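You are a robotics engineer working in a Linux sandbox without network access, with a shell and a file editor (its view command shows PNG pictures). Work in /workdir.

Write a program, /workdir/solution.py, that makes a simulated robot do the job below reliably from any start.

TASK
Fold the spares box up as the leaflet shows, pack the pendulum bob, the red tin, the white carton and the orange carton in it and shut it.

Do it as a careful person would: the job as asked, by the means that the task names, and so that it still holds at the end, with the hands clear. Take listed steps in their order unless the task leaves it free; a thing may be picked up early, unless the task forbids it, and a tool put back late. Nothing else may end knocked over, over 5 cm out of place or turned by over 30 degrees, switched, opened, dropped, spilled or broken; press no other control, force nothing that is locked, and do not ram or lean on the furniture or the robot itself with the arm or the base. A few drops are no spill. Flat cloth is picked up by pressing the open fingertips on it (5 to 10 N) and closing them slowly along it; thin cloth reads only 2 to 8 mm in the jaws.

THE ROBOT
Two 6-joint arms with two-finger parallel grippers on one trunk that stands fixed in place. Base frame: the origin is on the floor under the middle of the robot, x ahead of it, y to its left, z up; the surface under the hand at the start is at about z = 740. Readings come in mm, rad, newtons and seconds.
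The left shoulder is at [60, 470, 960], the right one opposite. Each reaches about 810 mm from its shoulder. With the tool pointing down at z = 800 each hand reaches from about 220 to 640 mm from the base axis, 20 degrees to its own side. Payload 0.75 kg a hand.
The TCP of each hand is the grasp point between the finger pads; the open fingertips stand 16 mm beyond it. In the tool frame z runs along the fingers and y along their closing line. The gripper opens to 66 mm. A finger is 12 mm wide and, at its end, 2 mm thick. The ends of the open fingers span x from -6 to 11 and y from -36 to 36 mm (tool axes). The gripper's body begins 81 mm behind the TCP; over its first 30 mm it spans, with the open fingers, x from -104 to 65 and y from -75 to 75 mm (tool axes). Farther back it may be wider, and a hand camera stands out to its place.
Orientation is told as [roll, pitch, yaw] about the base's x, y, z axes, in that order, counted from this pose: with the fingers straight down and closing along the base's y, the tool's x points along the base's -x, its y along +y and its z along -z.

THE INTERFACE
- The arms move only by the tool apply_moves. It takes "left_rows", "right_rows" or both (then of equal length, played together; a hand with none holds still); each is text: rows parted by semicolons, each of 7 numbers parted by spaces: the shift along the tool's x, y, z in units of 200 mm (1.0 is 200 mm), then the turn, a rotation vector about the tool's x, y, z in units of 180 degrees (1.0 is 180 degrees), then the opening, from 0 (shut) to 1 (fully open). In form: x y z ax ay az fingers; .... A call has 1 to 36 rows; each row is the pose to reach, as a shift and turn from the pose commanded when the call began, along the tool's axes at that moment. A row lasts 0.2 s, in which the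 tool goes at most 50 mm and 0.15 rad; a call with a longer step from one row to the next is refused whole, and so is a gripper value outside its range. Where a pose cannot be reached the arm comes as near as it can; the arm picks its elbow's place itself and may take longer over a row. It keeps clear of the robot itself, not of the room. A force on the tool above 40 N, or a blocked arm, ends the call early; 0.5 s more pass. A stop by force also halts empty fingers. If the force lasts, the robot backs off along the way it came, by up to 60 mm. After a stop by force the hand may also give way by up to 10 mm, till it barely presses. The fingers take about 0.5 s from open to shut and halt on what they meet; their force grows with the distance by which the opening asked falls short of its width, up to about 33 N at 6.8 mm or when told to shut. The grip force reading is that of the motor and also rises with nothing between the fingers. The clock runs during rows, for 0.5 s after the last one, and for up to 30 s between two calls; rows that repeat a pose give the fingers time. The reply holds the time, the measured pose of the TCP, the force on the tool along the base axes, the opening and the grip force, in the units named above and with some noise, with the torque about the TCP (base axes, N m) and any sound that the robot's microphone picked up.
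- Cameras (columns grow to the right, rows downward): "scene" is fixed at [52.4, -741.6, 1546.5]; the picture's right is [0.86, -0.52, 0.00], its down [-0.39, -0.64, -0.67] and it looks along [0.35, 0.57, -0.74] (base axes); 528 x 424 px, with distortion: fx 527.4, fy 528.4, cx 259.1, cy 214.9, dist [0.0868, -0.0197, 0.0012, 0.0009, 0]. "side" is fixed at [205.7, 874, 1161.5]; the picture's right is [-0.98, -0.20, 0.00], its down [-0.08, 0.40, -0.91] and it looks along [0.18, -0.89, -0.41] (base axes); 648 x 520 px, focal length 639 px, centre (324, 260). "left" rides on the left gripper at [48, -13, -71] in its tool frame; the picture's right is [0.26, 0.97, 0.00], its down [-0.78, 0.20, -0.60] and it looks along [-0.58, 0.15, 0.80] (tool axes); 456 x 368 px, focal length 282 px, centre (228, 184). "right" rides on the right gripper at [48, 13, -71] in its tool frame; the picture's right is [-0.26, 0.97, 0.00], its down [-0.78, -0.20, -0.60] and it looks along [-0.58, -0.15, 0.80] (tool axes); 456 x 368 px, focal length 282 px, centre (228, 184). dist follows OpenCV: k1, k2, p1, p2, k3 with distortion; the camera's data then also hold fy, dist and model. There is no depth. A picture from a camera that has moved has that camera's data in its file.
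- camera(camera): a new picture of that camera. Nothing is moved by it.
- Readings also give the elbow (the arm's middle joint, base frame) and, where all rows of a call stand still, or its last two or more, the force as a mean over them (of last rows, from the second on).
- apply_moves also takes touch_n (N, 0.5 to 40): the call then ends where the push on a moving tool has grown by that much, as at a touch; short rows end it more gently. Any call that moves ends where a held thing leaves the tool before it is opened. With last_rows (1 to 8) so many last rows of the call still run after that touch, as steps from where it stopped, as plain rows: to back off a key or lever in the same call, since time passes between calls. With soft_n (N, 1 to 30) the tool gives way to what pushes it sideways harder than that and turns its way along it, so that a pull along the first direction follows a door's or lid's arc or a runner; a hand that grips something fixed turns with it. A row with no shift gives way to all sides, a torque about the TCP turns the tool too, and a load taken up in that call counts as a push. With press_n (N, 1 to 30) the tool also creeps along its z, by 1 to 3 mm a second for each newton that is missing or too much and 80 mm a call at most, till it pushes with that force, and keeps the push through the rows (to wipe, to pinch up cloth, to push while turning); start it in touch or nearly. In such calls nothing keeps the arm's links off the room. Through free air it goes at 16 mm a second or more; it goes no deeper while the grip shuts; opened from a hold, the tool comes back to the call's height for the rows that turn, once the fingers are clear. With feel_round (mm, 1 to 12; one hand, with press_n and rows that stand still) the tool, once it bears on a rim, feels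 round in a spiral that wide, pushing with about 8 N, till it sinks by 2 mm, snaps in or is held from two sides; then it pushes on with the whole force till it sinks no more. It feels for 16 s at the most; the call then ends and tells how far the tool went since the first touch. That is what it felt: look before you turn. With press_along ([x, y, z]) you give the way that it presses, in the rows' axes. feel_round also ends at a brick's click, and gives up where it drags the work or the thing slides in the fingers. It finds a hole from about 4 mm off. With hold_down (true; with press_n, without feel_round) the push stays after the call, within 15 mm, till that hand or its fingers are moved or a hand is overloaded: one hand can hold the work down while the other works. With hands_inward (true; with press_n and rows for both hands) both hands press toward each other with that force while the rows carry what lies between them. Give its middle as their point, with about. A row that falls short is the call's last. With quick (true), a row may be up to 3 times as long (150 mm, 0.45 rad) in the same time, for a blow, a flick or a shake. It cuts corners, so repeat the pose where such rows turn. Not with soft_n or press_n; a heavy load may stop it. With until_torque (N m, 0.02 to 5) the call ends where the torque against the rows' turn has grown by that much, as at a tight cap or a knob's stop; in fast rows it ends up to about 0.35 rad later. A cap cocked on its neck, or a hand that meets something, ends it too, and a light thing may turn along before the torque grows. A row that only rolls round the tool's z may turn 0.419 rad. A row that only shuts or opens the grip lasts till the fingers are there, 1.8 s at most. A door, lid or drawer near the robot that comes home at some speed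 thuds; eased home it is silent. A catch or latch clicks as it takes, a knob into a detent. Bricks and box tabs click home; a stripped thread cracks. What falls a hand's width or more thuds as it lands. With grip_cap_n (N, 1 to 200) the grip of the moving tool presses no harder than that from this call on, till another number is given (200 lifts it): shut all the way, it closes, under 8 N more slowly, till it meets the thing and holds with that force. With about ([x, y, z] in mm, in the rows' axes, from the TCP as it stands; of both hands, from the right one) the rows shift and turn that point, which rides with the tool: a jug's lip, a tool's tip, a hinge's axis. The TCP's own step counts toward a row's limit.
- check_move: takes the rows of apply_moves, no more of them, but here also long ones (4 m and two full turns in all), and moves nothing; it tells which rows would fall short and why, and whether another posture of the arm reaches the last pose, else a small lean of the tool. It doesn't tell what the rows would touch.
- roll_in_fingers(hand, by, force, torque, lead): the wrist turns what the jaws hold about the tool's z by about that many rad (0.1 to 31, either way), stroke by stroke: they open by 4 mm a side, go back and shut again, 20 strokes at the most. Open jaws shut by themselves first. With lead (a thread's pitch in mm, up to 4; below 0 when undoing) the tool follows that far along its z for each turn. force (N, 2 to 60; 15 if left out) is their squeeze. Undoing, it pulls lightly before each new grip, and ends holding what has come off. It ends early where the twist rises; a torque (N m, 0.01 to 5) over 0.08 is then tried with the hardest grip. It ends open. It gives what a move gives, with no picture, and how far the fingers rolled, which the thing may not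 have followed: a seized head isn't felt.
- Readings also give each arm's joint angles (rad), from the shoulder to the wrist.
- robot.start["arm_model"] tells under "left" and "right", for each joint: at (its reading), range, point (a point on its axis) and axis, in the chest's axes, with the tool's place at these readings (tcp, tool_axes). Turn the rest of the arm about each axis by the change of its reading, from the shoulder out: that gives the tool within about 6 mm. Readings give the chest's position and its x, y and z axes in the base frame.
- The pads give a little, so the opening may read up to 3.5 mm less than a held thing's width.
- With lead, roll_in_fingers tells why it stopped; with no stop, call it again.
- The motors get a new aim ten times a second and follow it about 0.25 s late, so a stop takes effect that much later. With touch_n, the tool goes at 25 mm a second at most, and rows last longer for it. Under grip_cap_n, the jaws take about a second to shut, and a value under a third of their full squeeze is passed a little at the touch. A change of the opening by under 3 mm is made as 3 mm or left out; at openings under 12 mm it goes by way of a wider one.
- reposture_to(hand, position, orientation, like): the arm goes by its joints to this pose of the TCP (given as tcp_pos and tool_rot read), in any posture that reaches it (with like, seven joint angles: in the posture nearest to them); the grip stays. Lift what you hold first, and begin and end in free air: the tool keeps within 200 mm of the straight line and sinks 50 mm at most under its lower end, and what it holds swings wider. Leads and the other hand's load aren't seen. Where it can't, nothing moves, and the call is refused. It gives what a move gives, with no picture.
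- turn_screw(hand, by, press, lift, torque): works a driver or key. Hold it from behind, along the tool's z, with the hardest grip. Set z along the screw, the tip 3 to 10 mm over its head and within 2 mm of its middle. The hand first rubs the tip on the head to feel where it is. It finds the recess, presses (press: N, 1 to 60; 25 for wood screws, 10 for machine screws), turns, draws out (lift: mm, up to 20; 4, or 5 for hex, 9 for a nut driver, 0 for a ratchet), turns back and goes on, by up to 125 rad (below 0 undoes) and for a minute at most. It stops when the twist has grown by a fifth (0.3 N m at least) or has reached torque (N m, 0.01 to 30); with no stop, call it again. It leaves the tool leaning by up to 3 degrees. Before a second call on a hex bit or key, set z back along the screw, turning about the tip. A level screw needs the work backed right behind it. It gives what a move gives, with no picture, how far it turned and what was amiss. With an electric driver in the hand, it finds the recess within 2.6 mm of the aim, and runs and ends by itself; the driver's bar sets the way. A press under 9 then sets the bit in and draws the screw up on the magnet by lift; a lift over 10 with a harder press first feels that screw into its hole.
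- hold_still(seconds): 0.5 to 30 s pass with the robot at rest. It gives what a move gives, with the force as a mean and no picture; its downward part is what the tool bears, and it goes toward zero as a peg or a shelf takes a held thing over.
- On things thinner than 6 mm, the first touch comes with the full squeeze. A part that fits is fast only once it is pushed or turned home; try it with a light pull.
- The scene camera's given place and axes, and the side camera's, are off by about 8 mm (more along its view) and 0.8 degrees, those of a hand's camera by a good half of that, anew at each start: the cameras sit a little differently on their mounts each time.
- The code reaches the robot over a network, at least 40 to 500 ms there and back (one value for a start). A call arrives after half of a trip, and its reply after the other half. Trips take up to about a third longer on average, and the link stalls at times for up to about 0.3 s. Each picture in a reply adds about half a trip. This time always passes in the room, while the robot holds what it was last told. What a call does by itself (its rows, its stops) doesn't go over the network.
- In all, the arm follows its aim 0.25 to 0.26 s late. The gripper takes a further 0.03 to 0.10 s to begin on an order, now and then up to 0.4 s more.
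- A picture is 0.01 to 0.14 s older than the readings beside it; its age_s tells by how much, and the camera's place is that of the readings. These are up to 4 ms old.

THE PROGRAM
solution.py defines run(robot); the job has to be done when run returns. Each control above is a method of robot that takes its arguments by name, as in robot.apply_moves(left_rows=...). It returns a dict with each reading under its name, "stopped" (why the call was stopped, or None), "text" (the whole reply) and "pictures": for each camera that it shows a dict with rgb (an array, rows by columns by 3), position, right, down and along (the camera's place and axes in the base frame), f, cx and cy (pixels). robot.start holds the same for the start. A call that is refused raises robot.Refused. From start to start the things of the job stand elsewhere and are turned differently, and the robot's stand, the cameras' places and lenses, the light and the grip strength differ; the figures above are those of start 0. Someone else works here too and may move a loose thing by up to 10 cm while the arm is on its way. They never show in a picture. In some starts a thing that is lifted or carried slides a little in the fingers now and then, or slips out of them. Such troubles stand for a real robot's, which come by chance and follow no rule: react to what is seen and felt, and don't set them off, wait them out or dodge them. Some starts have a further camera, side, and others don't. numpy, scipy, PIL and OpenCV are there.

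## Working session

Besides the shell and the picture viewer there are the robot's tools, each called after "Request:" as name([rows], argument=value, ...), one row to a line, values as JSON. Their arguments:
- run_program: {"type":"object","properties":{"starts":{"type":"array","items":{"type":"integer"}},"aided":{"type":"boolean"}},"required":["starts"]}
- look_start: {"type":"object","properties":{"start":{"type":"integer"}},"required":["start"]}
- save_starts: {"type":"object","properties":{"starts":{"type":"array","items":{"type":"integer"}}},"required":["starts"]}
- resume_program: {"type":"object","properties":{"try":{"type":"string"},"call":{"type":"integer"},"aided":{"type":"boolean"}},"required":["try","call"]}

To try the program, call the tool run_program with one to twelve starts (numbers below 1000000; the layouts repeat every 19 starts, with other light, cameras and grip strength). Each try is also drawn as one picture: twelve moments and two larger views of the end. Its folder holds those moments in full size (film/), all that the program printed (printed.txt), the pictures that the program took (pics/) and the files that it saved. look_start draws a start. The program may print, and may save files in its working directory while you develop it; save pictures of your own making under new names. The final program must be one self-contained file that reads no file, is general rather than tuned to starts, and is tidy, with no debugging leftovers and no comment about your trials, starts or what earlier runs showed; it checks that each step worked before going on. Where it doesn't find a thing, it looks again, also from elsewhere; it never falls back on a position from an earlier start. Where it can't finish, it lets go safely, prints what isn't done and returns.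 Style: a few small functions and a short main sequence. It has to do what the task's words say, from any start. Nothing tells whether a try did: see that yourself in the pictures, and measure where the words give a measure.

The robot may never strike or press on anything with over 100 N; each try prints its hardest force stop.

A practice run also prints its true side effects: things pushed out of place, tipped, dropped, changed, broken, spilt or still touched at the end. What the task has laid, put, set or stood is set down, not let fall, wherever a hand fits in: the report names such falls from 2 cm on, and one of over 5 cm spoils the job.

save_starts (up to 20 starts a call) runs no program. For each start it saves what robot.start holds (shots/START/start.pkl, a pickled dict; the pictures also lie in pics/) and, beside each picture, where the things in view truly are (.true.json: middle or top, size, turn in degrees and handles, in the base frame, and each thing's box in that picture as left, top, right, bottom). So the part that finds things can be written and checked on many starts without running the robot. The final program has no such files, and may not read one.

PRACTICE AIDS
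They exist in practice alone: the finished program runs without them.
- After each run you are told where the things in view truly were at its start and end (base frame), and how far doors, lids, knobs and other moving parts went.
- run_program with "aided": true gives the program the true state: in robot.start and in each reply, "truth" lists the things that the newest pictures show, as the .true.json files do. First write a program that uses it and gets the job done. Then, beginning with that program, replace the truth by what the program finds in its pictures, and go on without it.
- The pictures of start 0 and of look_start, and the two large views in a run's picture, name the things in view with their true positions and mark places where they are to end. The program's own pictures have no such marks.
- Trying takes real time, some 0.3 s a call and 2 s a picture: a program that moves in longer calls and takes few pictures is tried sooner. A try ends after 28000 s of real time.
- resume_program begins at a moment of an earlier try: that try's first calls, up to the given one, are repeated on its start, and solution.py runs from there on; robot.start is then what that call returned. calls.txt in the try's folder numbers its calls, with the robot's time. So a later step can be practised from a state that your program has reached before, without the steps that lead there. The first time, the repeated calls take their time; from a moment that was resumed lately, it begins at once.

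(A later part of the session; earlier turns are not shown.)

```bash
cd /workdir && cat src/head.txt && cat src/core.py
```

```text
"""Fold the spares box up, pack four things in it and shut it."""
import re
from collections import Counter, namedtuple
from itertools import product

import numpy as np
import cv2
from scipy.spatial.transform import Rotation

DEG = np.pi / 180
X, Y, Z = np.eye(3)
TABLE = 740.0
JOINTS = [0, 1, 3, 4, 5, 6]
GAP = 66.0
TIP = np.array([2.7, 0.0, 16.0])
STIFFNESS = np.array([82, 295, 283, 46, 60, 15])
STAND = (180, 842)
REST = {"left": (320, 400, 960), "right": (300, -570, 980)}
HULL = np.array([(x, y, z) for y0, z, xs in ((36, 16, (-2, 8)), (75, -75, (-30, 35)), (25, -65, (65,)), (25, -90, (-104,)), (30, -200, (-30, 30)))
                 for x in xs for y in (-y0, y0)], float)
Row = namedtuple("Row", "aim grip sense wanted load")
Spot = namedtuple("Spot", "T grip load", defaults=[np.zeros(6)])


def vec(*a):
    return np.array(a, float)


def unit(a):
    return a / np.linalg.norm(a)


def turn(axis, degrees):
    return cv2.Rodrigues(unit(vec(*axis)) * degrees * DEG)[0]


def cos_sin(degrees):
    return np.cos(degrees * DEG), np.sin(degrees * DEG)


def heading(way):
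    return np.arctan2(way[1], way[0]) / DEG


def lean(toward, degrees):
    """The way that fingers point when they lean by so much from straight down, their tips toward a direction."""
    return unit(toward * (1, 1, 0)) * np.sin(degrees * DEG) - Z * np.cos(degrees * DEG)


def rotvec(R):
    return Rotation.from_matrix(R).as_rotvec()


def frame(p=(0, 0, 0), R=np.eye(3)):
    T = np.eye(4)
    T[:3, :3], T[:3, 3] = R, p
    return T


def twist(x):
    return frame(x[:3], cv2.Rodrigues(vec(*x[3:6]))[0])


def untwist(T):
    return np.r_[T[:3, 3], rotvec(T[:3, :3])]


def camera_frame(picture):
    axes = np.column_stack([picture[name] for name in ("right", "down", "along")])
    return frame(picture["position"], Rotation.from_matrix(axes).as_matrix())


def inv(T):
    return frame(-T[:3, :3].T @ T[:3, 3], T[:3, :3].T)


def put(T, points):
    return np.asarray(points, float) @ T[:3, :3].T + T[:3, 3]


def about(point, R):
    return frame(point - R @ point, R)


def blend(A, B, t):
    R = A[:3, :3] @ cv2.Rodrigues(t * rotvec(A[:3, :3].T @ B[:3, :3]))[0]
    return frame(A[:3, 3] + t * (B[:3, 3] - A[:3, 3]), R)


def clear_of_stand(T):
    points = put(T, HULL)
    return bool(np.all((points[:, 0] > STAND[0]) | (points[:, 2] > STAND[1])))


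class Arm:
    """One arm: its kinematics, the errors of its readings, and moves that allow for joint friction."""

    def __init__(self, rig, side):
        model = rig.robot.start["arm_model"][side]
        chest = vec(*rig.robot.start["chest position"])
        self.rig, self.side = rig, side
        self.zero = vec(*model["at"])[JOINTS]
        self.limits = np.array(model["range"])[JOINTS]
        self.points = np.array(model["point"])[JOINTS] + chest
        self.axes = np.array([unit(vec(*a)) for a in np.array(model["axis"])[JOINTS]])
        self.home = frame(model["tcp"] + chest, Rotation.from_matrix(np.array(model["tool_axes"]).T).as_matrix())
        self.errors = np.zeros(17)
        self.mount = inv(self.forward(self.q)[0]) @ camera_frame(rig.robot.start["pictures"][side])
        self.row = Row(self.q, 1.0, np.zeros(6), self.q, np.zeros(6))

    def read(self, key):
        return self.rig.last[f"{self.side}_{key}"]

    @property
    def q(self):
        return vec(*self.read("joint angles"))[JOINTS]

    @property
    def grip(self):
        return self.row.grip

    @property
    def pose(self):
        return self.truly(self.q)[0]

    @property
    def width(self):
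        return self.read("grip_width")

    def tip(self, finger=0):
        return tip_of(self.pose, self.width / GAP, finger)

    def out_to(self, point):
        """The level way from the shoulder to a point."""
        return (point - self.points[1]) * (1, 1, 0)

    def truly(self, q, errors=None):
        """Where the tool really is at readings q, and its Jacobian: the errors are joint offsets, then the shoulder's shift and tilt."""
        errors = self.errors if errors is None else errors
        T, J, _ = self.forward(q + errors[:6])
        return frame(self.points[1]) @ twist([*errors[6:11], 0]) @ frame(-self.points[1]) @ T, J

    def eye(self, q, errors=None):
        """Where the hand's camera really is at readings q: the last six errors are those of its mount."""
        errors = self.errors if errors is None else errors
        return self.truly(q, errors)[0] @ self.mount @ twist(errors[11:])

    def forward(self, q):
        T, points, axes = np.eye(4), np.zeros((6, 3)), np.zeros((6, 3))
        for j in range(6):
            points[j], axes[j] = put(T, self.points[j]), T[:3, :3] @ self.axes[j]
            T = T @ about(self.points[j], cv2.Rodrigues(self.axes[j] * (q[j] - self.zero[j]))[0])
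        T = T @ self.home
        return T, np.vstack([np.cross(axes, T[:3, 3] - points).T, axes.T]), points

    def solve(self, goal, q):
        """Joint readings near q that put the tool truly at goal, and what is left over in mm."""
        weight = vec(1, 1, 1, 150, 150, 150)
        for _ in range(40):
            T, J = self.truly(q)
            miss = weight * np.r_[goal[:3, 3] - T[:3, 3], rotvec(goal[:3, :3] @ T[:3, :3].T)]
            if np.linalg.norm(miss) < 0.05:
                break
            J = J * weight[:, None]
            dq = np.linalg.solve(J.T @ J + 20 * np.eye(6), J.T @ miss)
            q = np.clip(q + dq * min(1, 0.3 / np.abs(dq).max()), self.limits[:, 0] + 0.04, self.limits[:, 1] - 0.04)
        return q, np.linalg.norm(miss)

    def lag(self, q, sense, press=0):
        """By how much each joint trails its aim when it has last moved in the given sense; pressing down takes weight off the gears."""
        points = self.forward(q)[2]
        reach, borne = np.linalg.norm((points[4] - points[1])[:2]) / 500, max(0.2, abs(1 - press / 14))
        return sense * vec(3, 12 * reach * borne, 8.5 * borne, 4.5, 4.5, 4.5) / 1000 + vec(0, -2 * reach, 0, 0, -1, 0) / 1000

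    def plan(self, way, step, spin, slack):
        """Rows along straight lines through way, a list of Spots."""
        rows = [self.row]
        last = Spot(self.truly(self.row.wanted)[0], self.grip, self.row.load)
        for goal in way:
            count = max(rows_between(last.T, goal.T, step, spin), int(np.ceil(np.linalg.norm((goal.load - last.load)[:3]) / 10)))
            for t in np.arange(1, count + 1) / count:
                q, miss = self.solve(blend(last.T, goal.T, t), rows[-1].wanted)
                if miss > slack:
                    raise Stuck(f"the {self.side} hand cannot reach {goal.T[:3, 3].round()}")
                rows += self.onward(rows[-1], q, last.grip + t * (goal.grip - last.grip), last.load + t * (goal.load - last.load))
            last = goal
        return rows[1:]

    def onward(self, row, q, grip, load=np.zeros(6)):
        """The rows after a row that bring the joints to q while the tool pushes with a load."""
        sense = np.clip(row.sense + (q - row.wanted) / 0.001, -1, 1)
        aim = q + self.lag(q, sense, -load[2]) + self.truly(q)[1].T @ load / 1000 / STIFFNESS
        return self.toward(row.aim, Row(aim, grip, sense, q, load))

    def toward(self, aim, row):
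        """Rows that are short enough, from an aim to a row."""
        parts = rows_between(self.forward(aim)[0], self.forward(row.aim)[0], 46, 8)
        return [row._replace(aim=aim + share * (row.aim - aim)) for share in np.arange(1, parts + 1) / parts]

    def text(self, rows):
        back, lines = inv(self.forward(self.row.aim)[0]), []
        for row in rows:
            T = back @ self.forward(row.aim)[0]
            lines.append(" ".join(f"{x:.6f}" for x in [*T[:3, 3] / 200, *rotvec(T[:3, :3]) / np.pi, np.clip(row.grip, 0, 1)]))
        return ";".join(lines)

    def move(self, *way, **options):
        return self.rig.move({self: way}, **options)

    def posture(self, T, near=None):
        """Joint readings that put the tool at T with the wrist well inside its range, or None."""
        q = vec(heading(self.out_to(T[:3, 3])) * DEG * self.axes[0, 2], 0.5, 1.4, 0, 1.2, 0)
        tilt = self.truly(q)[0][:3, :3].T @ T[:3, :3]
        q[5] = np.arctan2(tilt[1, 0] - tilt[0, 1], tilt[0, 0] + tilt[1, 1]) * np.sign(self.axes[5] @ self.home[:3, 2])
        q, miss = self.solve(T, q if near is None else near)
        return q if miss < 1 and q[4] > 0.3 and abs(q[5]) < 2.9 and clear_of_stand(T) else None

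    def strain(self, *way):
        """How far the wrist has to twist to follow a way; infinite if it is out of reach."""
        q, most = None, 0
        for spot in way:
            q = self.posture(spot.T, q)
            if q is None:
                return np.inf
            most = max(most, abs(q[5]))
        return most

    def reaches(self, *way):
        return self.strain(*way) < np.inf

    def swing(self, row, goal, grip):
        """The rows after a row that turn the joints evenly to goal, but do not let the tool sag."""
        rows, (A, B) = [row], (self.truly(q)[0] for q in (row.wanted, goal))
        count = max(rows_between(A, B, 36, 7), int(abs(goal - row.wanted).max() / 0.13))
        for t in np.arange(1, count + 1) / count:
            q = row.wanted + t * (goal - row.wanted)
            q = self.solve(raised(Spot(self.truly(q)[0], 0), A[2, 3] + t * (B[2, 3] - A[2, 3])).T, q)[0]
            rows += self.onward(rows[-1], q, row.grip + t * (grip - row.grip))
        return rows[1:]

    def rest(self):
        self.fly(Spot(frame(REST[self.side], aimed(Y)), 1))
        self.rig.abroad.discard(self)

    def travel(self, *way, over=None, stay=False):
        """Fly somewhere, once the other arm is out of the way; that one may stay if it has said so."""
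        for arm in self.rig.abroad - {self}:
            arm.rest()
        self.rig.abroad = set() if stay else {self}
        self.fly(*way, over=over)

    def fly(self, *way, over=None):
        """Move through free air, above the box or above a given height."""
        over = self.rig.headroom if over is None else over
        if not self.reaches(*way):
            raise Stuck(f"the {self.side} hand cannot reach {way[-1].T[:3, 3].round()}")
        for _ in range(2):
            rows = self.plan([raised(Spot(self.truly(self.row.wanted)[0], self.grip), over)], 36, 7, np.inf)
            q = self.posture(way[0].T)
            for spot in (raised(way[0], over), *way):
                near = self.posture(spot.T, q)
                if near is not None:
                    rows, q = rows + self.swing(rows[-1], near, spot.grip), near
            if self.rig.play({self: rows}, free=True):
                return
        raise Stuck(f"the {self.side} arm is blocked")


def raised(spot, height):
    return spot._replace(T=frame(Z * max(height - spot.T[2, 3], 0)) @ spot.T)


def rows_between(A, B, step, spin):
    shift, angle = np.linalg.norm(B[:3, 3] - A[:3, 3]), np.linalg.norm(rotvec(A[:3, :3].T @ B[:3, :3]))
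    return int(max(shift / step, angle / (spin * DEG))) + 1


class Stuck(Exception):
    """The job cannot go on."""


class Rig:
    """The robot with its two arms and its newest readings."""

    def __init__(self, robot):
        self.robot, self.last, self.headroom, self.heard = robot, robot.start, TABLE + 100, ""
        self.left, self.right = Arm(self, "left"), Arm(self, "right")
        self.abroad = {self.left, self.right}

    def move(self, ways, step=30, spin=6, free=False, **options):
        """Take the arms along their ways together; in free air a way may fall short."""
        return self.play({arm: arm.plan(way, step, spin, np.inf if free else 12) for arm, way in ways.items()}, free, **options)

    def play(self, plans, free, **options):
        """Play the arms' rows; false if a force stopped them. A stop sets the aims of both arms to where they are."""
        moved = list(plans)
        while any(plans.values()):
            length = min(36, max(map(len, plans.values())))
            part = {arm: (rows + [rows[-1] if rows else arm.row] * length)[:length] for arm, rows in plans.items()}
            self.last = self.robot.apply_moves(**{f"{arm.side}_rows": arm.text(rows) for arm, rows in part.items()}, **options)
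            self.heard += str(self.last.get("heard", ""))
            stopped = self.last["stopped"]
            slipped = re.search(r"row (\d+).*held thing", stopped or "")
            done = int(slipped[1]) if slipped else length
            for arm, rows in part.items():
                arm.row, plans[arm] = rows[done - 1], plans[arm][done:]
            for arm in (self.left, self.right) if stopped else ():
                if slipped:
                    plans[arm] = arm.toward(arm.q, arm.row) + plans.get(arm, [])
                arm.row = arm.row._replace(aim=arm.q, wanted=arm.q, load=np.zeros(6))
            if stopped and not slipped:
                return False
        for arm in moved if free else ():
            arm.row = arm.row._replace(aim=arm.q + arm.lag(arm.q, arm.row.sense), wanted=arm.q, load=np.zeros(6))
        return True


def hand(tip, R, grip, finger=0, push=np.zeros(3)):
    """The Spot that puts a fingertip at tip, pushing with a force: finger is +1 or -1 along the tool's y, or 0 for their middle."""
    lever = R @ (TIP + Y * finger * (grip * GAP / 2 + 0.8))
    return Spot(frame(tip - lever, R), grip, np.r_[push, np.cross(lever, push)])


def tip_of(T, grip, finger=0):
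    return put(T, TIP + Y * finger * (grip * GAP / 2 + 0.8))


def aimed(closing, pointing=-Z):
    """The tool's axes for fingers that point as given and close as nearly as can be along closing."""
    z = unit(pointing)
    y = unit(closing - (closing @ z) * z)
    return np.column_stack([np.cross(y, z), y, z])


def note(*args):
    note.hook(*args)


note.hook = lambda *args: None
```

```bash
cd /workdir && cat solution.py && cat go.sh && cat dev2.py && cat build.py && cat logs.sh c.sh
```

```text
import sys; sys.path.insert(0,"/workdir")
import dev2
def run(robot): dev2.play(robot,verbose=('fold_front','raise_lid','fold_tabs','pack','shut'),pics=True,resume=('091_start10',454))
#!/bin/bash
# go.sh "args of play"
printf 'import sys; sys.path.insert(0,"/workdir")\nimport dev2\ndef run(robot): dev2.play(robot,%s)\n' "$1" > /workdir/solution.py
# development wrapper: logs the truth beside the program's estimates, saves and restores its state
import sys, pickle, os, time, traceback
sys.path.insert(0,'/workdir/src')
from main import *
import main
np.set_printoptions(precision=1,suppress=True,linewidth=250)
SHORT={'front wall':'F','wall top':'T','inner wall':'I','right side':'RS','left side':'LS','right front ear':'RF','left front ear':'LF','right back ear':'RB','left back ear':'LB','back wall':'B','lid':'LID','left lid wing':'LW','right lid wing':'RW','lid flap':'FL'}
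SHOW={'fold_sides':'LS RS LF LB RF RB','fold_all_ears':'LS RS LF LB RF RB I T','fold_front':'LS RS LF RF F T I','raise_lid':'B LID LB RB F','fold_tabs':'B LID LW RW FL','pack':'B LID','shut':'B LID LW RW FL LB RB'}
class Spy:
    def __init__(s,robot):
        s._r=robot; s.start=robot.start; s.Refused=robot.Refused; s.T={}; s.n=0; s.fresh=set(); s.show=''; s.log=lambda *a:None; s.note(robot.start); s.t=0
    def note(s,r):
        s.fresh=set()
        for t in r.get('truth',[]) or []: s.T[t['name']]=t; s.fresh.add(t['name'])
    def __getattr__(s,k):
        f=getattr(s._r,k)
        def g(**kw):
            r=f(**kw); s.n+=1; s.note(r); s.t=r.get('time_s',s.t)
            if r.get('stopped'): s.log('!! %d STOP %s'%(s.n,r['stopped'][11:70].split(';')[0]),*([] if 'held' in r['stopped'] else [(vec(*r[k+'_tcp_pos']).round(),vec(*r[k+'_wrist_force']).round(),r[k+'_joint angles'][4:]) for k in ('left','right') if k in r['stopped']]))
            for m in re.findall(r'(?im)^.*(?:click|thud|crack|sound|heard|micro).*$',r.get('text','')): s.log('!! %d %s'%(s.n,m[:80]))
            return r
        return g
    def box(s):
        b=s.T['spares box']; return frame([*b['centre'][:2],740],turn(Z,b['yaw']+180))
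    def angles(s): return {k:s.T['spares box '+k]['now'] for k,v in SHORT.items() if 'spares box '+k in s.T}
    def ang(s,est=None):
        if 'spares box' not in s.T: return ''
        b=s.T['spares box']
        o='box %d %d %.0f%s |'%(*b['centre'][:2],(b['yaw']+360)%360-180,' t%s'%b['tilt'] if b['tilt'] else '')
        for k,v in SHORT.items():
            n='spares box '+k
            if n in s.T and v in s.show.split() and (abs(s.T[n]['now'])>1 or est and abs(est[k])>2):
                o+=' %s%s%.0f'%(v,'=' if n in s.fresh else '~',s.T[n]['now'])+('(%+.0f)'%(est[k]-s.T[n]['now']) if est and abs(est[k]-s.T[n]['now'])>2.5 else '')
        return o
def play(robot,resume=None,until=None,verbose=(),only=None,steps=None,pics=False):
    if steps:
        import exp; main.STEPS=[getattr(exp,k) for k in steps]
    f=open('log.txt','w',buffering=1); log=lambda *a: print(*a,file=f)
    s=Spy(robot); s.log=log; first=0; G=np.eye(4); t0=time.time()
    if resume:
        S=pickle.load(open(f'/workdir/runs/{resume[0]}/state_{resume[1]}.pkl','rb'))
        now=s.start; s.start=S['start']; job=Job(s); job.rig.last=now if 'left_tcp_pos' in now else S['last']; s.n=resume[1]; s.T={**S['T'],**s.T}
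        for a in (job.left,job.right):
            o=S[a.side]; a.errors=o['errors']; a.row=Row(*[o[k] for k in Row._fields])
        job.know(Box(S['box'],S['angles'])); G=S['G']; first=S['step']; job.rig.abroad={getattr(job.rig,k) for k in S.get('abroad',())}
    else: job=Job(s)
    aided='spares box' in s.T
    os.makedirs('views',exist_ok=True); plain=job.view
    def view(name):
        v=plain(name); a=v.arm
        pickle.dump(dict(picture={**v.picture,'rgb':cv2.imencode('.png',v.picture['rgb'])[1]},name=name,q=v.q,width=a and a.width,errors=a and a.errors,gains=job.gains[name],T=dict(s.T),fresh=s.fresh,G=G,box=job.box and (job.box.T,job.box.angles)),open('views/%04d.pkl'%s.n,'wb'))
        return v
    job.view=view; pickle.dump({k:v for k,v in s.start.items()},open('start.pkl','wb'))
    def hook(tag,*a):
        nonlocal G
        if tag=='see':
            fit,card,mat,lost=a; e=untwist(inv(G@s.box())@fit.box.T) if aided else np.zeros(6)
            log('%d see%s'%(s.n,' LOST' if lost else ''),vec(e[0],e[1],e[5]*57),'n%d m%.1f%%'%(sum(fit.matched.values()),100*mat/max(card,1)),s.ang(fit.box.angles) if aided else (fit.box.T[:2,3],round(heading(fit.box.T[:3,0])),{SHORT[k]:round(x) for k,x in fit.box.angles.items() if SHORT[k] in s.show.split()}))
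        elif tag=='sighted':
            n=[sum(f.matched.values()) for v,f in a[0]]
            if sum(k>100 for k in n)<6: log(s.n,'matched',n)
        elif tag=='dbg':
            a[0](s,log,lambda: Box(job.box.T,s.angles()),G)
        elif tag=='calibrated':
            if aided: G=job.box.T@inv(s.box())
            log(s.n,'cal',len(a[0]),a[0].max().round(1),'G',put(G,s.box()[:3,3])-s.box()[:3,3] if aided else '','%.1f'%heading(G[:3,0]))
        elif tag=='find':
            name,place,yaw,score=a; t=s.T.get(name)
            if t and 'bob' in name: t=dict(t,yaw=t['yaw']+90,centre=vec(*t['centre'])-turn(Z,t['yaw'])@Y*6)
            e=(place-put(G,(*t['centre'][:2],740)))[:2] if t and aided else np.zeros(2)
            if 'find' in verbose or score<0.65 or abs(e).max()>3: log('%d find'%s.n,name,place[:2].round(),'%.2f'%score,e,'dyaw %.0f'%((yaw-t['yaw']+90)%180-90) if t and aided else '')
        elif tag in ('aside','pack'):
            g,place=a; log('%d %s'%(s.n,tag),g.thing.name,g.arm.side,g.thing.place[:2].round(),'->',place[:2].round(),'lean %.0f w%d cost %.0f'%(np.arccos(-g.R[2,2])/DEG,g.width,g.cost))
        elif step.__name__ in verbose:
            arm=a[0]
            if aided and pics: s.camera(camera='scene' if tag.split()[0] in ('push','grip','twisted','tuck','tucked','pressed') else arm.side)
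            Bi=inv(job.box.T)
            log('%d  %s'%(s.n,tag),*[put(Bi,arm.tip(k)) for k in (1,-1)],(Bi[:3,:3]@vec(*arm.read('wrist_force'))).round().astype(int),'g',arm.width,arm.read('grasp_force'),s.ang() if aided else '')
    note.hook=hook
    try:
        for k,step in enumerate(main.STEPS):
            if k<first or only and step.__name__ not in only: continue
            s.show=SHOW.get(step.__name__,getattr(step,'show','')); step(job)
            S=dict(start=s.start,last=job.rig.last,T=s.T,box=job.box.T,angles=job.box.angles,G=G,step=k+1,abroad=[a.side for a in job.rig.abroad])
            for a in (job.left,job.right): S[a.side]=dict(a.row._asdict(),errors=a.errors)
            pickle.dump(S,open(f'state_{s.n}.pkl','wb')); log('== %s done at call %d, %d s, real %d s cpu %d'%(step.__name__,s.n,s.t,time.time()-t0,time.process_time()))
            if step.__name__==until: break
        else: log('ALL DONE')
    except Stuck as why: log('STUCK in',step.__name__,s.n,why)
    except Exception: log(traceback.format_exc()[-1500:])
# joins src/*.py into one self-contained file
import re,sys
parts=[open(f'/workdir/src/{m}.py').read() for m in 'core sight things look carry fold lid main'.split()]
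parts[0]=parts[0][:parts[0].index('def note(')]
s='\n\n\n'.join(re.sub(r'(?m)^from (\w+ import \*|scipy.optimize import least_squares)\n','',p).strip('\n') for p in parts)+'\n'
s=re.sub(r'(?m)^ *note\(.*\n','',s).replace('from scipy.spatial','from scipy.optimize import least_squares\nfrom scipy.spatial')
s=open('/workdir/src/head.txt').read()+s
compile(s,'solution','exec'); open(sys.argv[1] if len(sys.argv)>1 else '/workdir/solution.py','w').write(s); print(s.count('\n'),'lines')
#!/bin/bash
# logs.sh [grep args]: logs of the last batch
b=$(ls -d /workdir/runs/* | tail -1 | sed 's/_start.*//')
for d in ${b}_*; do echo "#### $(basename $d) $(stat -c %y $d/start.pkl $d/log.txt | cut -c12-19 | xargs)"; if [ $# -gt 0 ]; then grep -E "$@" $d/log.txt; else cat $d/log.txt; fi | sed -E 's/  +/ /g; s/\[ /[/g; s/ \]/]/g; s/stopped in //; s/; the commanded.*//; s/\(the readings.*//'; done
#!/bin/bash
# compact filter for logs
sed -E 's/  +/ /g; s/\[ /[/g; s/ \]/]/g; s/; the comman.*//; s/\(the read.*//; s/\. / /g; s/\.\]/]/g' | cut -c1-${1:-175}
```

```bash
cd /workdir && cat src/fold.py
```

```text
from carry import *

LIFTS = {"inner wall": (0, 142.3, 47.2), "left side": (86.5, -30, 49.5), "right side": (-86.5, -30, 49.5)}
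WIDEST = GAP + 1.6
SKEW = -3
FAR_SIDE, NEAR_SIDE, BACK_EARS, FRONT, PACKING = (362, -170), (382, -170), (368, -172), (368, -100), (368, 45)


def slide(job, goal, place, opening):
    """Press two fingertips on a place of the box and slide it to a goal."""
    arm, box = job.right, job.box

    def spot(T, lift=0, push=np.zeros(3)):
        R = T[:3, :3] @ aimed(flip * Y, lean(X, slant))
        return hand(put(T, (*place, CARD + 1 + lift)), R, opening / GAP, 0, push)
    for slant, flip in product((12, 24, 36), (1, -1)):
        if arm.strain(spot(box.T, 80), spot(box.T), spot(goal), spot(goal, 80)) < 2.5:
            break
    arm.travel(spot(box.T, 80))
    arm.move(spot(box.T, 10), spot(box.T), spot(box.T, 0, -13 * Z), step=20)
    on_box, aim, onward = put(inv(box.T), arm.tip()), box.T, goal
    for _ in range(3):
        short = (put(goal, on_box) - arm.tip()) * (1, 1, 0)
        if aim is not box.T:
            if np.linalg.norm(short) < 4:
                break
            onward = frame(short * min(1, 15 / np.linalg.norm(short))) @ aim
        pull = 5 * short / max(np.linalg.norm(short), 5)
        arm.move(*[spot(blend(aim, onward, t), 0, pull - 13 * Z) for t in np.linspace(0.1, 1, 10)], step=10, spin=3)
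        aim = onward
    aim = frame((arm.tip() - put(goal, on_box)) * (1, 1, 0)) @ goal
    arm.move(spot(aim, 0, -13 * Z), spot(aim), spot(aim, 12), spot(aim, 80), step=20, free=True)
    job.know(Box(aim, box.angles))


def place_box(job, place):
    """Slide the box to a working place and square it; a big turn is made by the far back ear, while that lies flat."""
    for attempt in range(6):
        askew = SKEW - heading(job.box.along(1, 0, 0))
        if np.linalg.norm(job.box.T[:2, 3] - place) < 12 and abs(askew) < 4 + attempt:
            return
        by_ear = abs(askew) > 8 and job.box.angles["left side"] < 3
        slide(job, frame((*place, TABLE), turn(Z, SKEW)), *(((111, -112), 42) if by_ear else ((0, -10), 60)))
        job.see(job.right, -30)
    if np.linalg.norm(job.box.T[:2, 3] - place) > 20 or abs(askew) > 10:
        raise Stuck("the box could not be slid into reach")


class Straddle:
    """A hand astride a crease: the heel finger pins the flat card inside it, the other one works the panel outside."""

    def __init__(self, arm, box, name):
        *place, self.length = LIFTS[name]
        out = np.cross(Z, PANELS[name].axis)
        self.arm, self.name, self.out = arm, name, box.along(*out)
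        self.H = box.T @ frame((*place, 0), np.column_stack([out, np.cross(Z, out), Z]))
        strains = {}
        for self.heel in (1, -1):
            strains[self.heel] = arm.strain(self.spot(10, -4, 60), self.spot(10, 25, 60))
        self.heel = min(strains, key=strains.get)

    def axes(self, tilt):
        return aimed(-self.heel * self.out, lean(self.out, tilt))

    def spot(self, inside, tilt, width, squeeze=0, height=CARD, press=0, pull=0):
        push = -Z * press * np.interp(tilt, (20, 45), (1, 0.7)) - self.out * pull
        spot = hand(put(self.H, (-inside, 0, height)), self.axes(tilt), max(width - 1.6, 0) / GAP, self.heel, push)
        return spot._replace(grip=max(spot.grip - squeeze / GAP, 0))

    def edge(self, inside, angle):
        """How far the panel's edge is from the heel, and at what tilt."""
        c, s = cos_sin(angle)
        x, z = inside + self.length * c + 1.5 * s, self.length * s - 1.5 * c - 1.5
        return np.hypot(x, z), np.arctan2(z, x) / DEG


def pinch_up(fingers, last, pin=None):
    """Pinch a flat panel between its edge and the heel, which creeps on to last mm inside the crease, and roll the hand over the heel."""
    arm, length, spot = fingers.arm, fingers.length, fingers.spot
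    first, press = min(WIDEST - length - 4, 16), 18
    wide, (pull, firm) = first + length + 4, (10, 14) if pin else (2, 11.5)

    def go(*way, **options):
        return pin.bear(arm, way, **options) if pin else arm.move(*way, **options)
    arm.travel(spot(first, -4, wide, height=75))
    arm.move(spot(first, -4, wide, height=12), spot(first, -4, wide), spot(first, -4, wide, press=14), step=14)
    go(*[spot(first + (last - first) * t, 1.5 * t - 4, wide + (length + last - wide) * t, 4 * t, press=press, pull=pull * t / 2) for t in np.linspace(0.2, 1, 5)])
    for angle in (0, 2, 6, 11, 17, 23, 29, 35, 40, 45):
        tighter = arm.read("grasp_force") < firm and arm.width + 1.6 > length + 1.5
        press = max(min(press, press + 30 - np.linalg.norm(arm.read("wrist_force"))), 12)
        width, tilt = fingers.edge(last, angle)
        calm = go(spot(last, max(tilt, -2.5), width, press=press, pull=pull)._replace(grip=arm.grip - tighter * 3.1 / GAP))
        if not calm or angle > 5 and arm.read("grasp_force") < 1.5:
            break
    note(f"rolled {angle} {press:.0f}", arm)
    free = spot(last + 4, tilt, WIDEST, height=9)
    go(*[spot(last, tilt, arm.width + 1.6, height=height)._replace(grip=arm.grip) for height in (CARD, 6)], free, free, step=8)
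    arm.move(free._replace(T=frame(Z * 55) @ free.T @ frame(-Z * 25)), free=True)


class Pin:
    """A hand that pins the base with its fingertips, leaning back out of the other one's way."""

    def __init__(self, arm, box, v, slant):
        back = box.along(0, 1 if arm.side == "left" else -1, 0)
        R = aimed(np.cross(Z, back), lean(-back, slant))
        self.arm, self.at = arm, box.at(0, v, CARD + 5 * np.sin(slant * DEG))
        self.R = max((R, R @ turn(Z, 180)), key=lambda axes: axes[2, 0])

    def __enter__(self):
        self.arm.travel(self.lifted(95), stay=True)
        self.arm.move(self.lifted(10), self.lifted(0), self.against(np.zeros(3)), step=20)
        return self

    def __exit__(self, *_):
        self.arm.move(self.lifted(0), self.lifted(15), self.lifted(110), step=20, free=True)
        self.arm.rest()

    def lifted(self, height):
        return hand(self.at + Z * height, self.R, 0.3)

    def against(self, force):
        """The Spot that takes most of a force which the other hand puts on the blank."""
        return hand(self.at, self.R, 0.3, 0, -0.7 * force * (1, 1, 0) - Z * 16)

    def bear(self, arm, way, **options):
        """Let the other arm work along a way, and push back meanwhile."""
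        return arm.rig.move({arm: way, self.arm: [self.against(spot.load[:3]) for spot in way]}, **options)


def sweep(fingers, pin, angle, goal):
    """Push a raised side far over with the outer finger and keep it there, so that it springs back upright."""
    arm, length = fingers.arm, fingers.length

    def spot(bend, clear=0, lift=0, push=1):
        c, s = cos_sin(bend)
        lever = np.interp(bend, (angle, 100), (length, length - 12))
        x, z = (length if bend < 90 else lever) * c + 1.5 * s, max(length * s - 13, 2) if bend < 90 else lever * s + 1.5 - 1.5 * c
        force = push * fingers.H[:3, :3] @ vec(-6.5 * (s if bend > 90 else 1), 0, 6.5 * min(c, 0))
        return hand(put(fingers.H, (x + clear, 0, z + lift)), fingers.axes(0), np.interp(bend, (30, 80), (0.95, 0.5)), -fingers.heel, force)
    arm.travel(spot(angle, 7, 80, 0))
    arm.move(spot(angle, 7, 0, 0), spot(angle, 0, 0, 0), step=14)
    pin.bear(arm, [spot(bend) for bend in np.linspace(angle, goal, 21)])
    note("swept", arm)
    arm.rig.robot.hold_still(seconds=30)
    pin.bear(arm, [spot(bend, push=0) for bend in np.linspace(goal, 60, 8)])
    arm.move(spot(60, 5, 60, 0), free=True)


def fold_side(job, name, place, goal):
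    """Pinch a side up until a finger gets behind it, and sweep it over."""
    ears = {name.replace("side", end): (-12, 0, 12) for end in ("front ear", "back ear")}
    for _ in range(3):
        place_box(job, place)
        with Pin(job.left, job.box, 60, 40) as pin:
            job.see(job.right, -60)
            for _ in range(4):
                if job.box.angles[name] < 15:
                    pinch_up(Straddle(job.right, job.box, name), 7, pin)
                    job.see(job.right, -60, {name: (0, 16, 36)})
            if job.box.angles[name] >= 15:
                sweep(Straddle(job.right, job.box, name), pin, job.box.angles[name], goal)
        job.see(job.right, -20, {name: (0, 84, 108), **ears})
        if job.box.angles[name] > 74:
            return
    raise Stuck(f"the {name} is not folded up")


def twist_ear(arm, pin, box, name):
    """Take an ear loosely between the fingers and twist it round, far enough for it to spring back square."""
    u, v = np.sign(PANELS[name].outline[0])
    hinge, start = box.at(88 * u, 83.3 * v, 24), box.angles[name]

    def spot(bend, width, lift=0):
        c, s = cos_sin(bend)
        R = aimed(flip * box.along(u * c, v * s, 0), lean(arm.out_to(hinge), slant))
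        return hand(hinge + box.along(-42 * u * s, 42 * v * c, lift), R, width / GAP)
    for slant, flip in product(range(0, 30, 5), (1, -1)):
        way = [spot(bend, 8) for bend in np.linspace(start, 160, 24)]
        if arm.reaches(spot(start, 48, 65), *way):
            break
    arm.travel(spot(start, 48, 65))
    arm.move(spot(start, 48), spot(start, 28), spot(start, 8), spot(start, 8), step=14)
    pin.bear(arm, way, spin=7.5)
    note("twisted", arm)
    pin.bear(arm, [spot(bend, 8) for bend in np.linspace(150, 82, 11)] + [spot(82, 24)] * 2, spin=7.5)
    arm.move(spot(82, 24, 65), free=True)


def fold_ears(job, end, arm, pin, v):
    """Fold both ears at one end of the box in."""
    with pin:
        job.see(arm, v)
        for name in (f"left {end} ear", f"right {end} ear"):
            for _ in range(3):
                if job.box.angles[name] < 55:
                    twist_ear(arm, pin, job.box, name)
                    job.see(arm, v, {name: (-10, 78, 78)})
            if job.box.angles[name] < 55:
                raise Stuck(f"the {name} is not folded in")


def lift_inner_wall(job):
    for _ in range(6):
        if job.box.angles["inner wall"] + job.box.angles["wall top"] > 9:
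            return
        place_box(job, BACK_EARS)
        pinch_up(Straddle(job.right, job.box, "inner wall"), 4)
        job.see(job.right, 60, {"inner wall": (0, 12, 32)})
    raise Stuck("the front could not be lifted")


def true_side(arm, pin, box, name):
    """Push a side that has sprung outward upright again with the shut fingers."""
    start, point = box.angles[name], (np.sign(PANELS[name].crease[0]) * 134, 45)
    out = arm.out_to(put(box.frames()[name], (*point, 0)))

    def spot(bend, clear=0, lift=0, push=0):
        T = box.bent({name: bend}).frames()[name]
        return hand(put(T, (*point, -8.5 - clear)) + R[:, 2] * 18 + Z * lift, R, 0, 0, T[:3, 2] * push)
    for slant, toward, yaw in product(range(0, 46, 9), (out, -X), (90, 120, 60, 150, 30, 180, 0)):
        R = aimed(turn(Z, yaw) @ out, lean(toward, slant))
        way = [spot(bend, push=1.5) for bend in np.linspace(start, 94, 5)]
        if arm.reaches(spot(start, 16, 60), spot(start, 16), *way[::2], spot(78, 0, 70)):
            break
    arm.travel(spot(start, 12, 60))
    arm.move(spot(start, 12), spot(start), step=20)
    pin.bear(arm, way)
    note("trued", arm)
    pin.bear(arm, [spot(bend) for bend in np.linspace(94, 78, 5)])
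    arm.move(spot(78, 2, 30), spot(78, 2, 70), free=True)


class Front:
    """A hand at the front wall, its fingers closing across it."""

    def __init__(self, arm, box, *trial):
        self.box, strains = box, {}
        for self.outer in (1, -1):
            strains[self.outer] = arm.strain(self.spot(*trial))
        self.outer = min(strains, key=strains.get)

    def spot(self, place, finger, width, slant, aside, push=(0, 0)):
        """The Spot with the outer (+1) or inner (-1) fingertip at a place, given as v and height."""
        v = self.box.along(0, 1, 0)
        R = aimed(self.outer * v, turn(v, -aside) @ lean(-v, slant))
        return hand(self.box.at(0, *place), R, max(width - 1.6, 0) / GAP, finger * self.outer, self.box.along(0, *push))


def scoop_front(arm, pin, box):
    """Scoop the front up by its raised edge and stand it up."""
    spot = Front(arm, box, (88, 85), 1, 36, 28, 15).spot

    def rising(bend, push=1):
        c, s = cos_sin(bend)
        push *= np.interp(bend, (15, 40, 90), (6, 4, 3))
        below = np.interp(bend, (5, 45), (8, 17))
        return spot((86.5 + 102 * c - below * np.interp(bend, (60, 90), (0.5, -0.1)), max(102 * s - below, 1)), 1, 36, 28, bend / 6, (-push, 0))
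    arm.travel(spot((195, 70), 1, 36, 28, 0))
    arm.move(spot((195, 10), 1, 36, 28, 0), spot((195, 1), 1, 36, 28, 0), spot((195, 1), 1, 36, 28, 0, (0, -1)), step=14)
    pin.bear(arm, [spot((185, 1), 1, 36, 28, 0, (-2, -1)), rising(5)], step=4)
    note("scoop", arm)
    pin.bear(arm, [rising(bend) for bend in (5, 5.5, 6, 7, 8, 9, 10.5, 12, *range(14, 97, 2))])
    note("up", arm)
    pin.bear(arm, [rising(bend, 0) for bend in range(90, 45, -8)])
    arm.move(spot((160, 125), 1, 36, 28, 8), free=True)


def crease_top(arm, box):
    """Press the front wall's end down on the table, clamp the wall's top and the inner wall flat, and bend them over."""
    front, start = Front(arm, box, (132, 3), -1, 5, -40, 0), box.angles["front wall"] - 3

    def spot(bend, inside, width, tilt, lift=0, press=0):
        c, s = cos_sin(bend)
        return front.spot(vec(86.5, 1.5 + lift) + (49 - inside) * vec(c, s) + 1.5 * vec(-s, c), -1, width, -tilt, 0, (0, -press))
    arm.travel(spot(start, 12, 62, 5, 75))
    arm.move(spot(start, 12, 62, 5, 8), spot(start, 12, 62, 5), step=14)
    note("down", arm)
    arm.move(*[spot(start * (1 - t / 4), 12 - 2 * t, 62 - 32 * t, 5, 0, 5 * t) for t in np.linspace(0, 1, 7)])
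    note("narrow", arm)
    arm.move(*[spot(start * (1 - t) * 0.75, 10 - 4 * t, 30 - 8 * t, 5, 0, 5 + 8 * t) for t in np.linspace(0, 1, 8)])
    note("flat", arm)
    arm.move(*[spot(0, 6 - 3 * t, 22 - 16 * t, 5, 0, 13) for t in np.linspace(0, 1, 6)], *[spot(0, 2, 4.6, 5, 0, 13)._replace(grip=0)] * 4)
    note("clamp", arm)
    arm.move(*[spot(0, 2, 4.6, tilt, 0, 11)._replace(grip=0) for tilt in (15, 28, 40)], spin=3)
    note("bent", arm)
    arm.rig.robot.hold_still(seconds=20)
    arm.move(spot(5, 2, 4.6, 8)._replace(grip=0), spot(10, 12, 30, 8, 5), spin=4, free=True)
    arm.move(spot(15, 12, 30, 12, 90), free=True)


def roll_front(arm, pin, box):
    """Stand the front wall up, roll the inner wall over the ears with the inner finger and squeeze it home."""
    front = Front(arm, box, (88, 85), 1, 36, 28, 8)

    def spot(place, finger, width, slant, push=(0, 0)):
        return front.spot(place, finger, width, slant, 8, push)

    def rolling(bend, ahead):
        c, s = cos_sin(bend)
        v, z = vec(80, 53) + 36 * vec(-s, c) + 1.5 * vec(c, s)
        slant = np.interp(bend, (90, 130), (34, 0))
        return spot((v, z - ahead), -1, (88 - v) / cos_sin(slant)[0], slant, (0, -6 * s))

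    def standing(bend, push=0, back=0, lift=0):
        c, s = cos_sin(bend)
        corner = vec(86.5 + back, 1.5 + lift) + 49 * vec(c, s) + 1.5 * vec(s, -c)
        return spot(np.maximum(corner - 10 * vec(*cos_sin(max(bend, 48))), 2), 1, 64, 42, (-push, 0))
    start = max(box.angles["front wall"] - 6, 8)
    arm.travel(standing(start, 0, 24, 90))
    arm.move(standing(start, 0, 24), standing(start, 0, 8), step=14)
    pin.bear(arm, [standing(bend, np.interp(bend, (start, start + 12, 86), (0, 6, 3))) for bend in np.linspace(start, 86, 26)])
    pin.bear(arm, [spot((54, 74), -1, 49, 42, (-2, 0)), spot((48, 62), -1, 53, 38, (-2, -1))], step=4)
    note("stood", arm)
    bend, ahead = 90, 0
    for _ in range(14):
        height = put(inv(box.T), arm.tip(-front.outer))[2]
        reached = 90 + np.arcsin(np.clip((54 - height) / 36, 0, 1)) / DEG
        if height < 24:
            break
        ahead = np.clip(ahead + (3 if reached < bend - 4 else -1), 0, 14)
        bend = reached + 12
        pin.bear(arm, [rolling(bend, ahead)], step=5, spin=3)
        note("roll", arm)
    wide = arm.width + 6
    pin.bear(arm, [spot((90, 16), 1, wide, 0), spot((90, 6), 1, wide, 0, (0, -2))], step=4)
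    note("low", arm)
    pin.bear(arm, [spot((88, 6), 1, width, 0) for width in (*np.linspace(wide, 0, 12), 0, 0, 0, 0)])
    note("squeeze", arm)
    arm.move(spot((84, 7), 0, 10, 0), *[spot((80, 10), 0, 40, 0)] * 2, step=3)
    note("release", arm)
    arm.move(spot((80, 110), 0, 60, 0), free=True)


def press_home(arm, box):
    """Press on the front wall's top, which drives the tabs into their slots."""
    def spot(lift, press=0):
        return hand(box.at(0, 82, 53 + lift), R, 0.6, 0, -Z * press)
    for slant, flip in product((0, 10, 20), (1, -1)):
        R = aimed(flip * box.along(1, 0, 0), lean(box.along(0, -1, 0), slant))
        if arm.strain(spot(50), spot(-15)) < 2:
            break
    arm.travel(spot(50))
    arm.move(spot(8), spot(0, 4), spot(-2, 12), spot(-2, 20), spot(-2, 20), step=10)
    note("home", arm)
    arm.move(spot(0), spot(50), free=True)


def fold_front(job):
    """Stand the front wall up and roll the inner wall in; it stays up only once its tabs are home."""
    left, right, job.rig.heard = job.left, job.right, ""
    for _ in range(9):
        wall, over = job.box.angles["front wall"], job.box.angles["wall top"] + job.box.angles["inner wall"]
        if wall > 82:
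            for _ in range(3):
                press_home(left, job.box)
                if "click" in job.rig.heard:
                    break
            square = dict.fromkeys(["left side", "right side", "left front ear", "right front ear", "front wall"], 89.3)
            return job.know(job.box.bent({**square, "wall top": 82, "inner wall": 97}))
        if wall < 25 and over < 40:
            lift_inner_wall(job)
            place_box(job, FRONT)
            with Pin(right, job.box, -35, 30) as pin:
                job.see(left, 90)
                scoop_front(left, pin, job.box)
            job.see(left, 90, {"front wall": (0, 42, 60), "inner wall": (0, 14, 34)})
        elif over < 50:
            place_box(job, FRONT)
            job.see(right, 90)
            crease_top(right, job.box)
            job.see(right, 90, {"front wall": (0, 20, 48), "wall top": (0, 64, 64), "inner wall": (0, 10, 32)})
        else:
            place_box(job, FRONT)
            with Pin(right, job.box, -35, 30) as pin:
                job.see(left, 90)
                for name in ("left side", "right side"):
                    if job.box.angles[name] < 83:
                        true_side(left, pin, job.box, name)
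                        job.see(left, 90, {name: (70, 84, 94)})
                roll_front(left, pin, job.box)
            job.see(left, 60, {"front wall": (10, 89, 90), "wall top": (50, 82, 82), "inner wall": (10, 98, 98)})
    raise Stuck("the inner wall has not clicked home")
```

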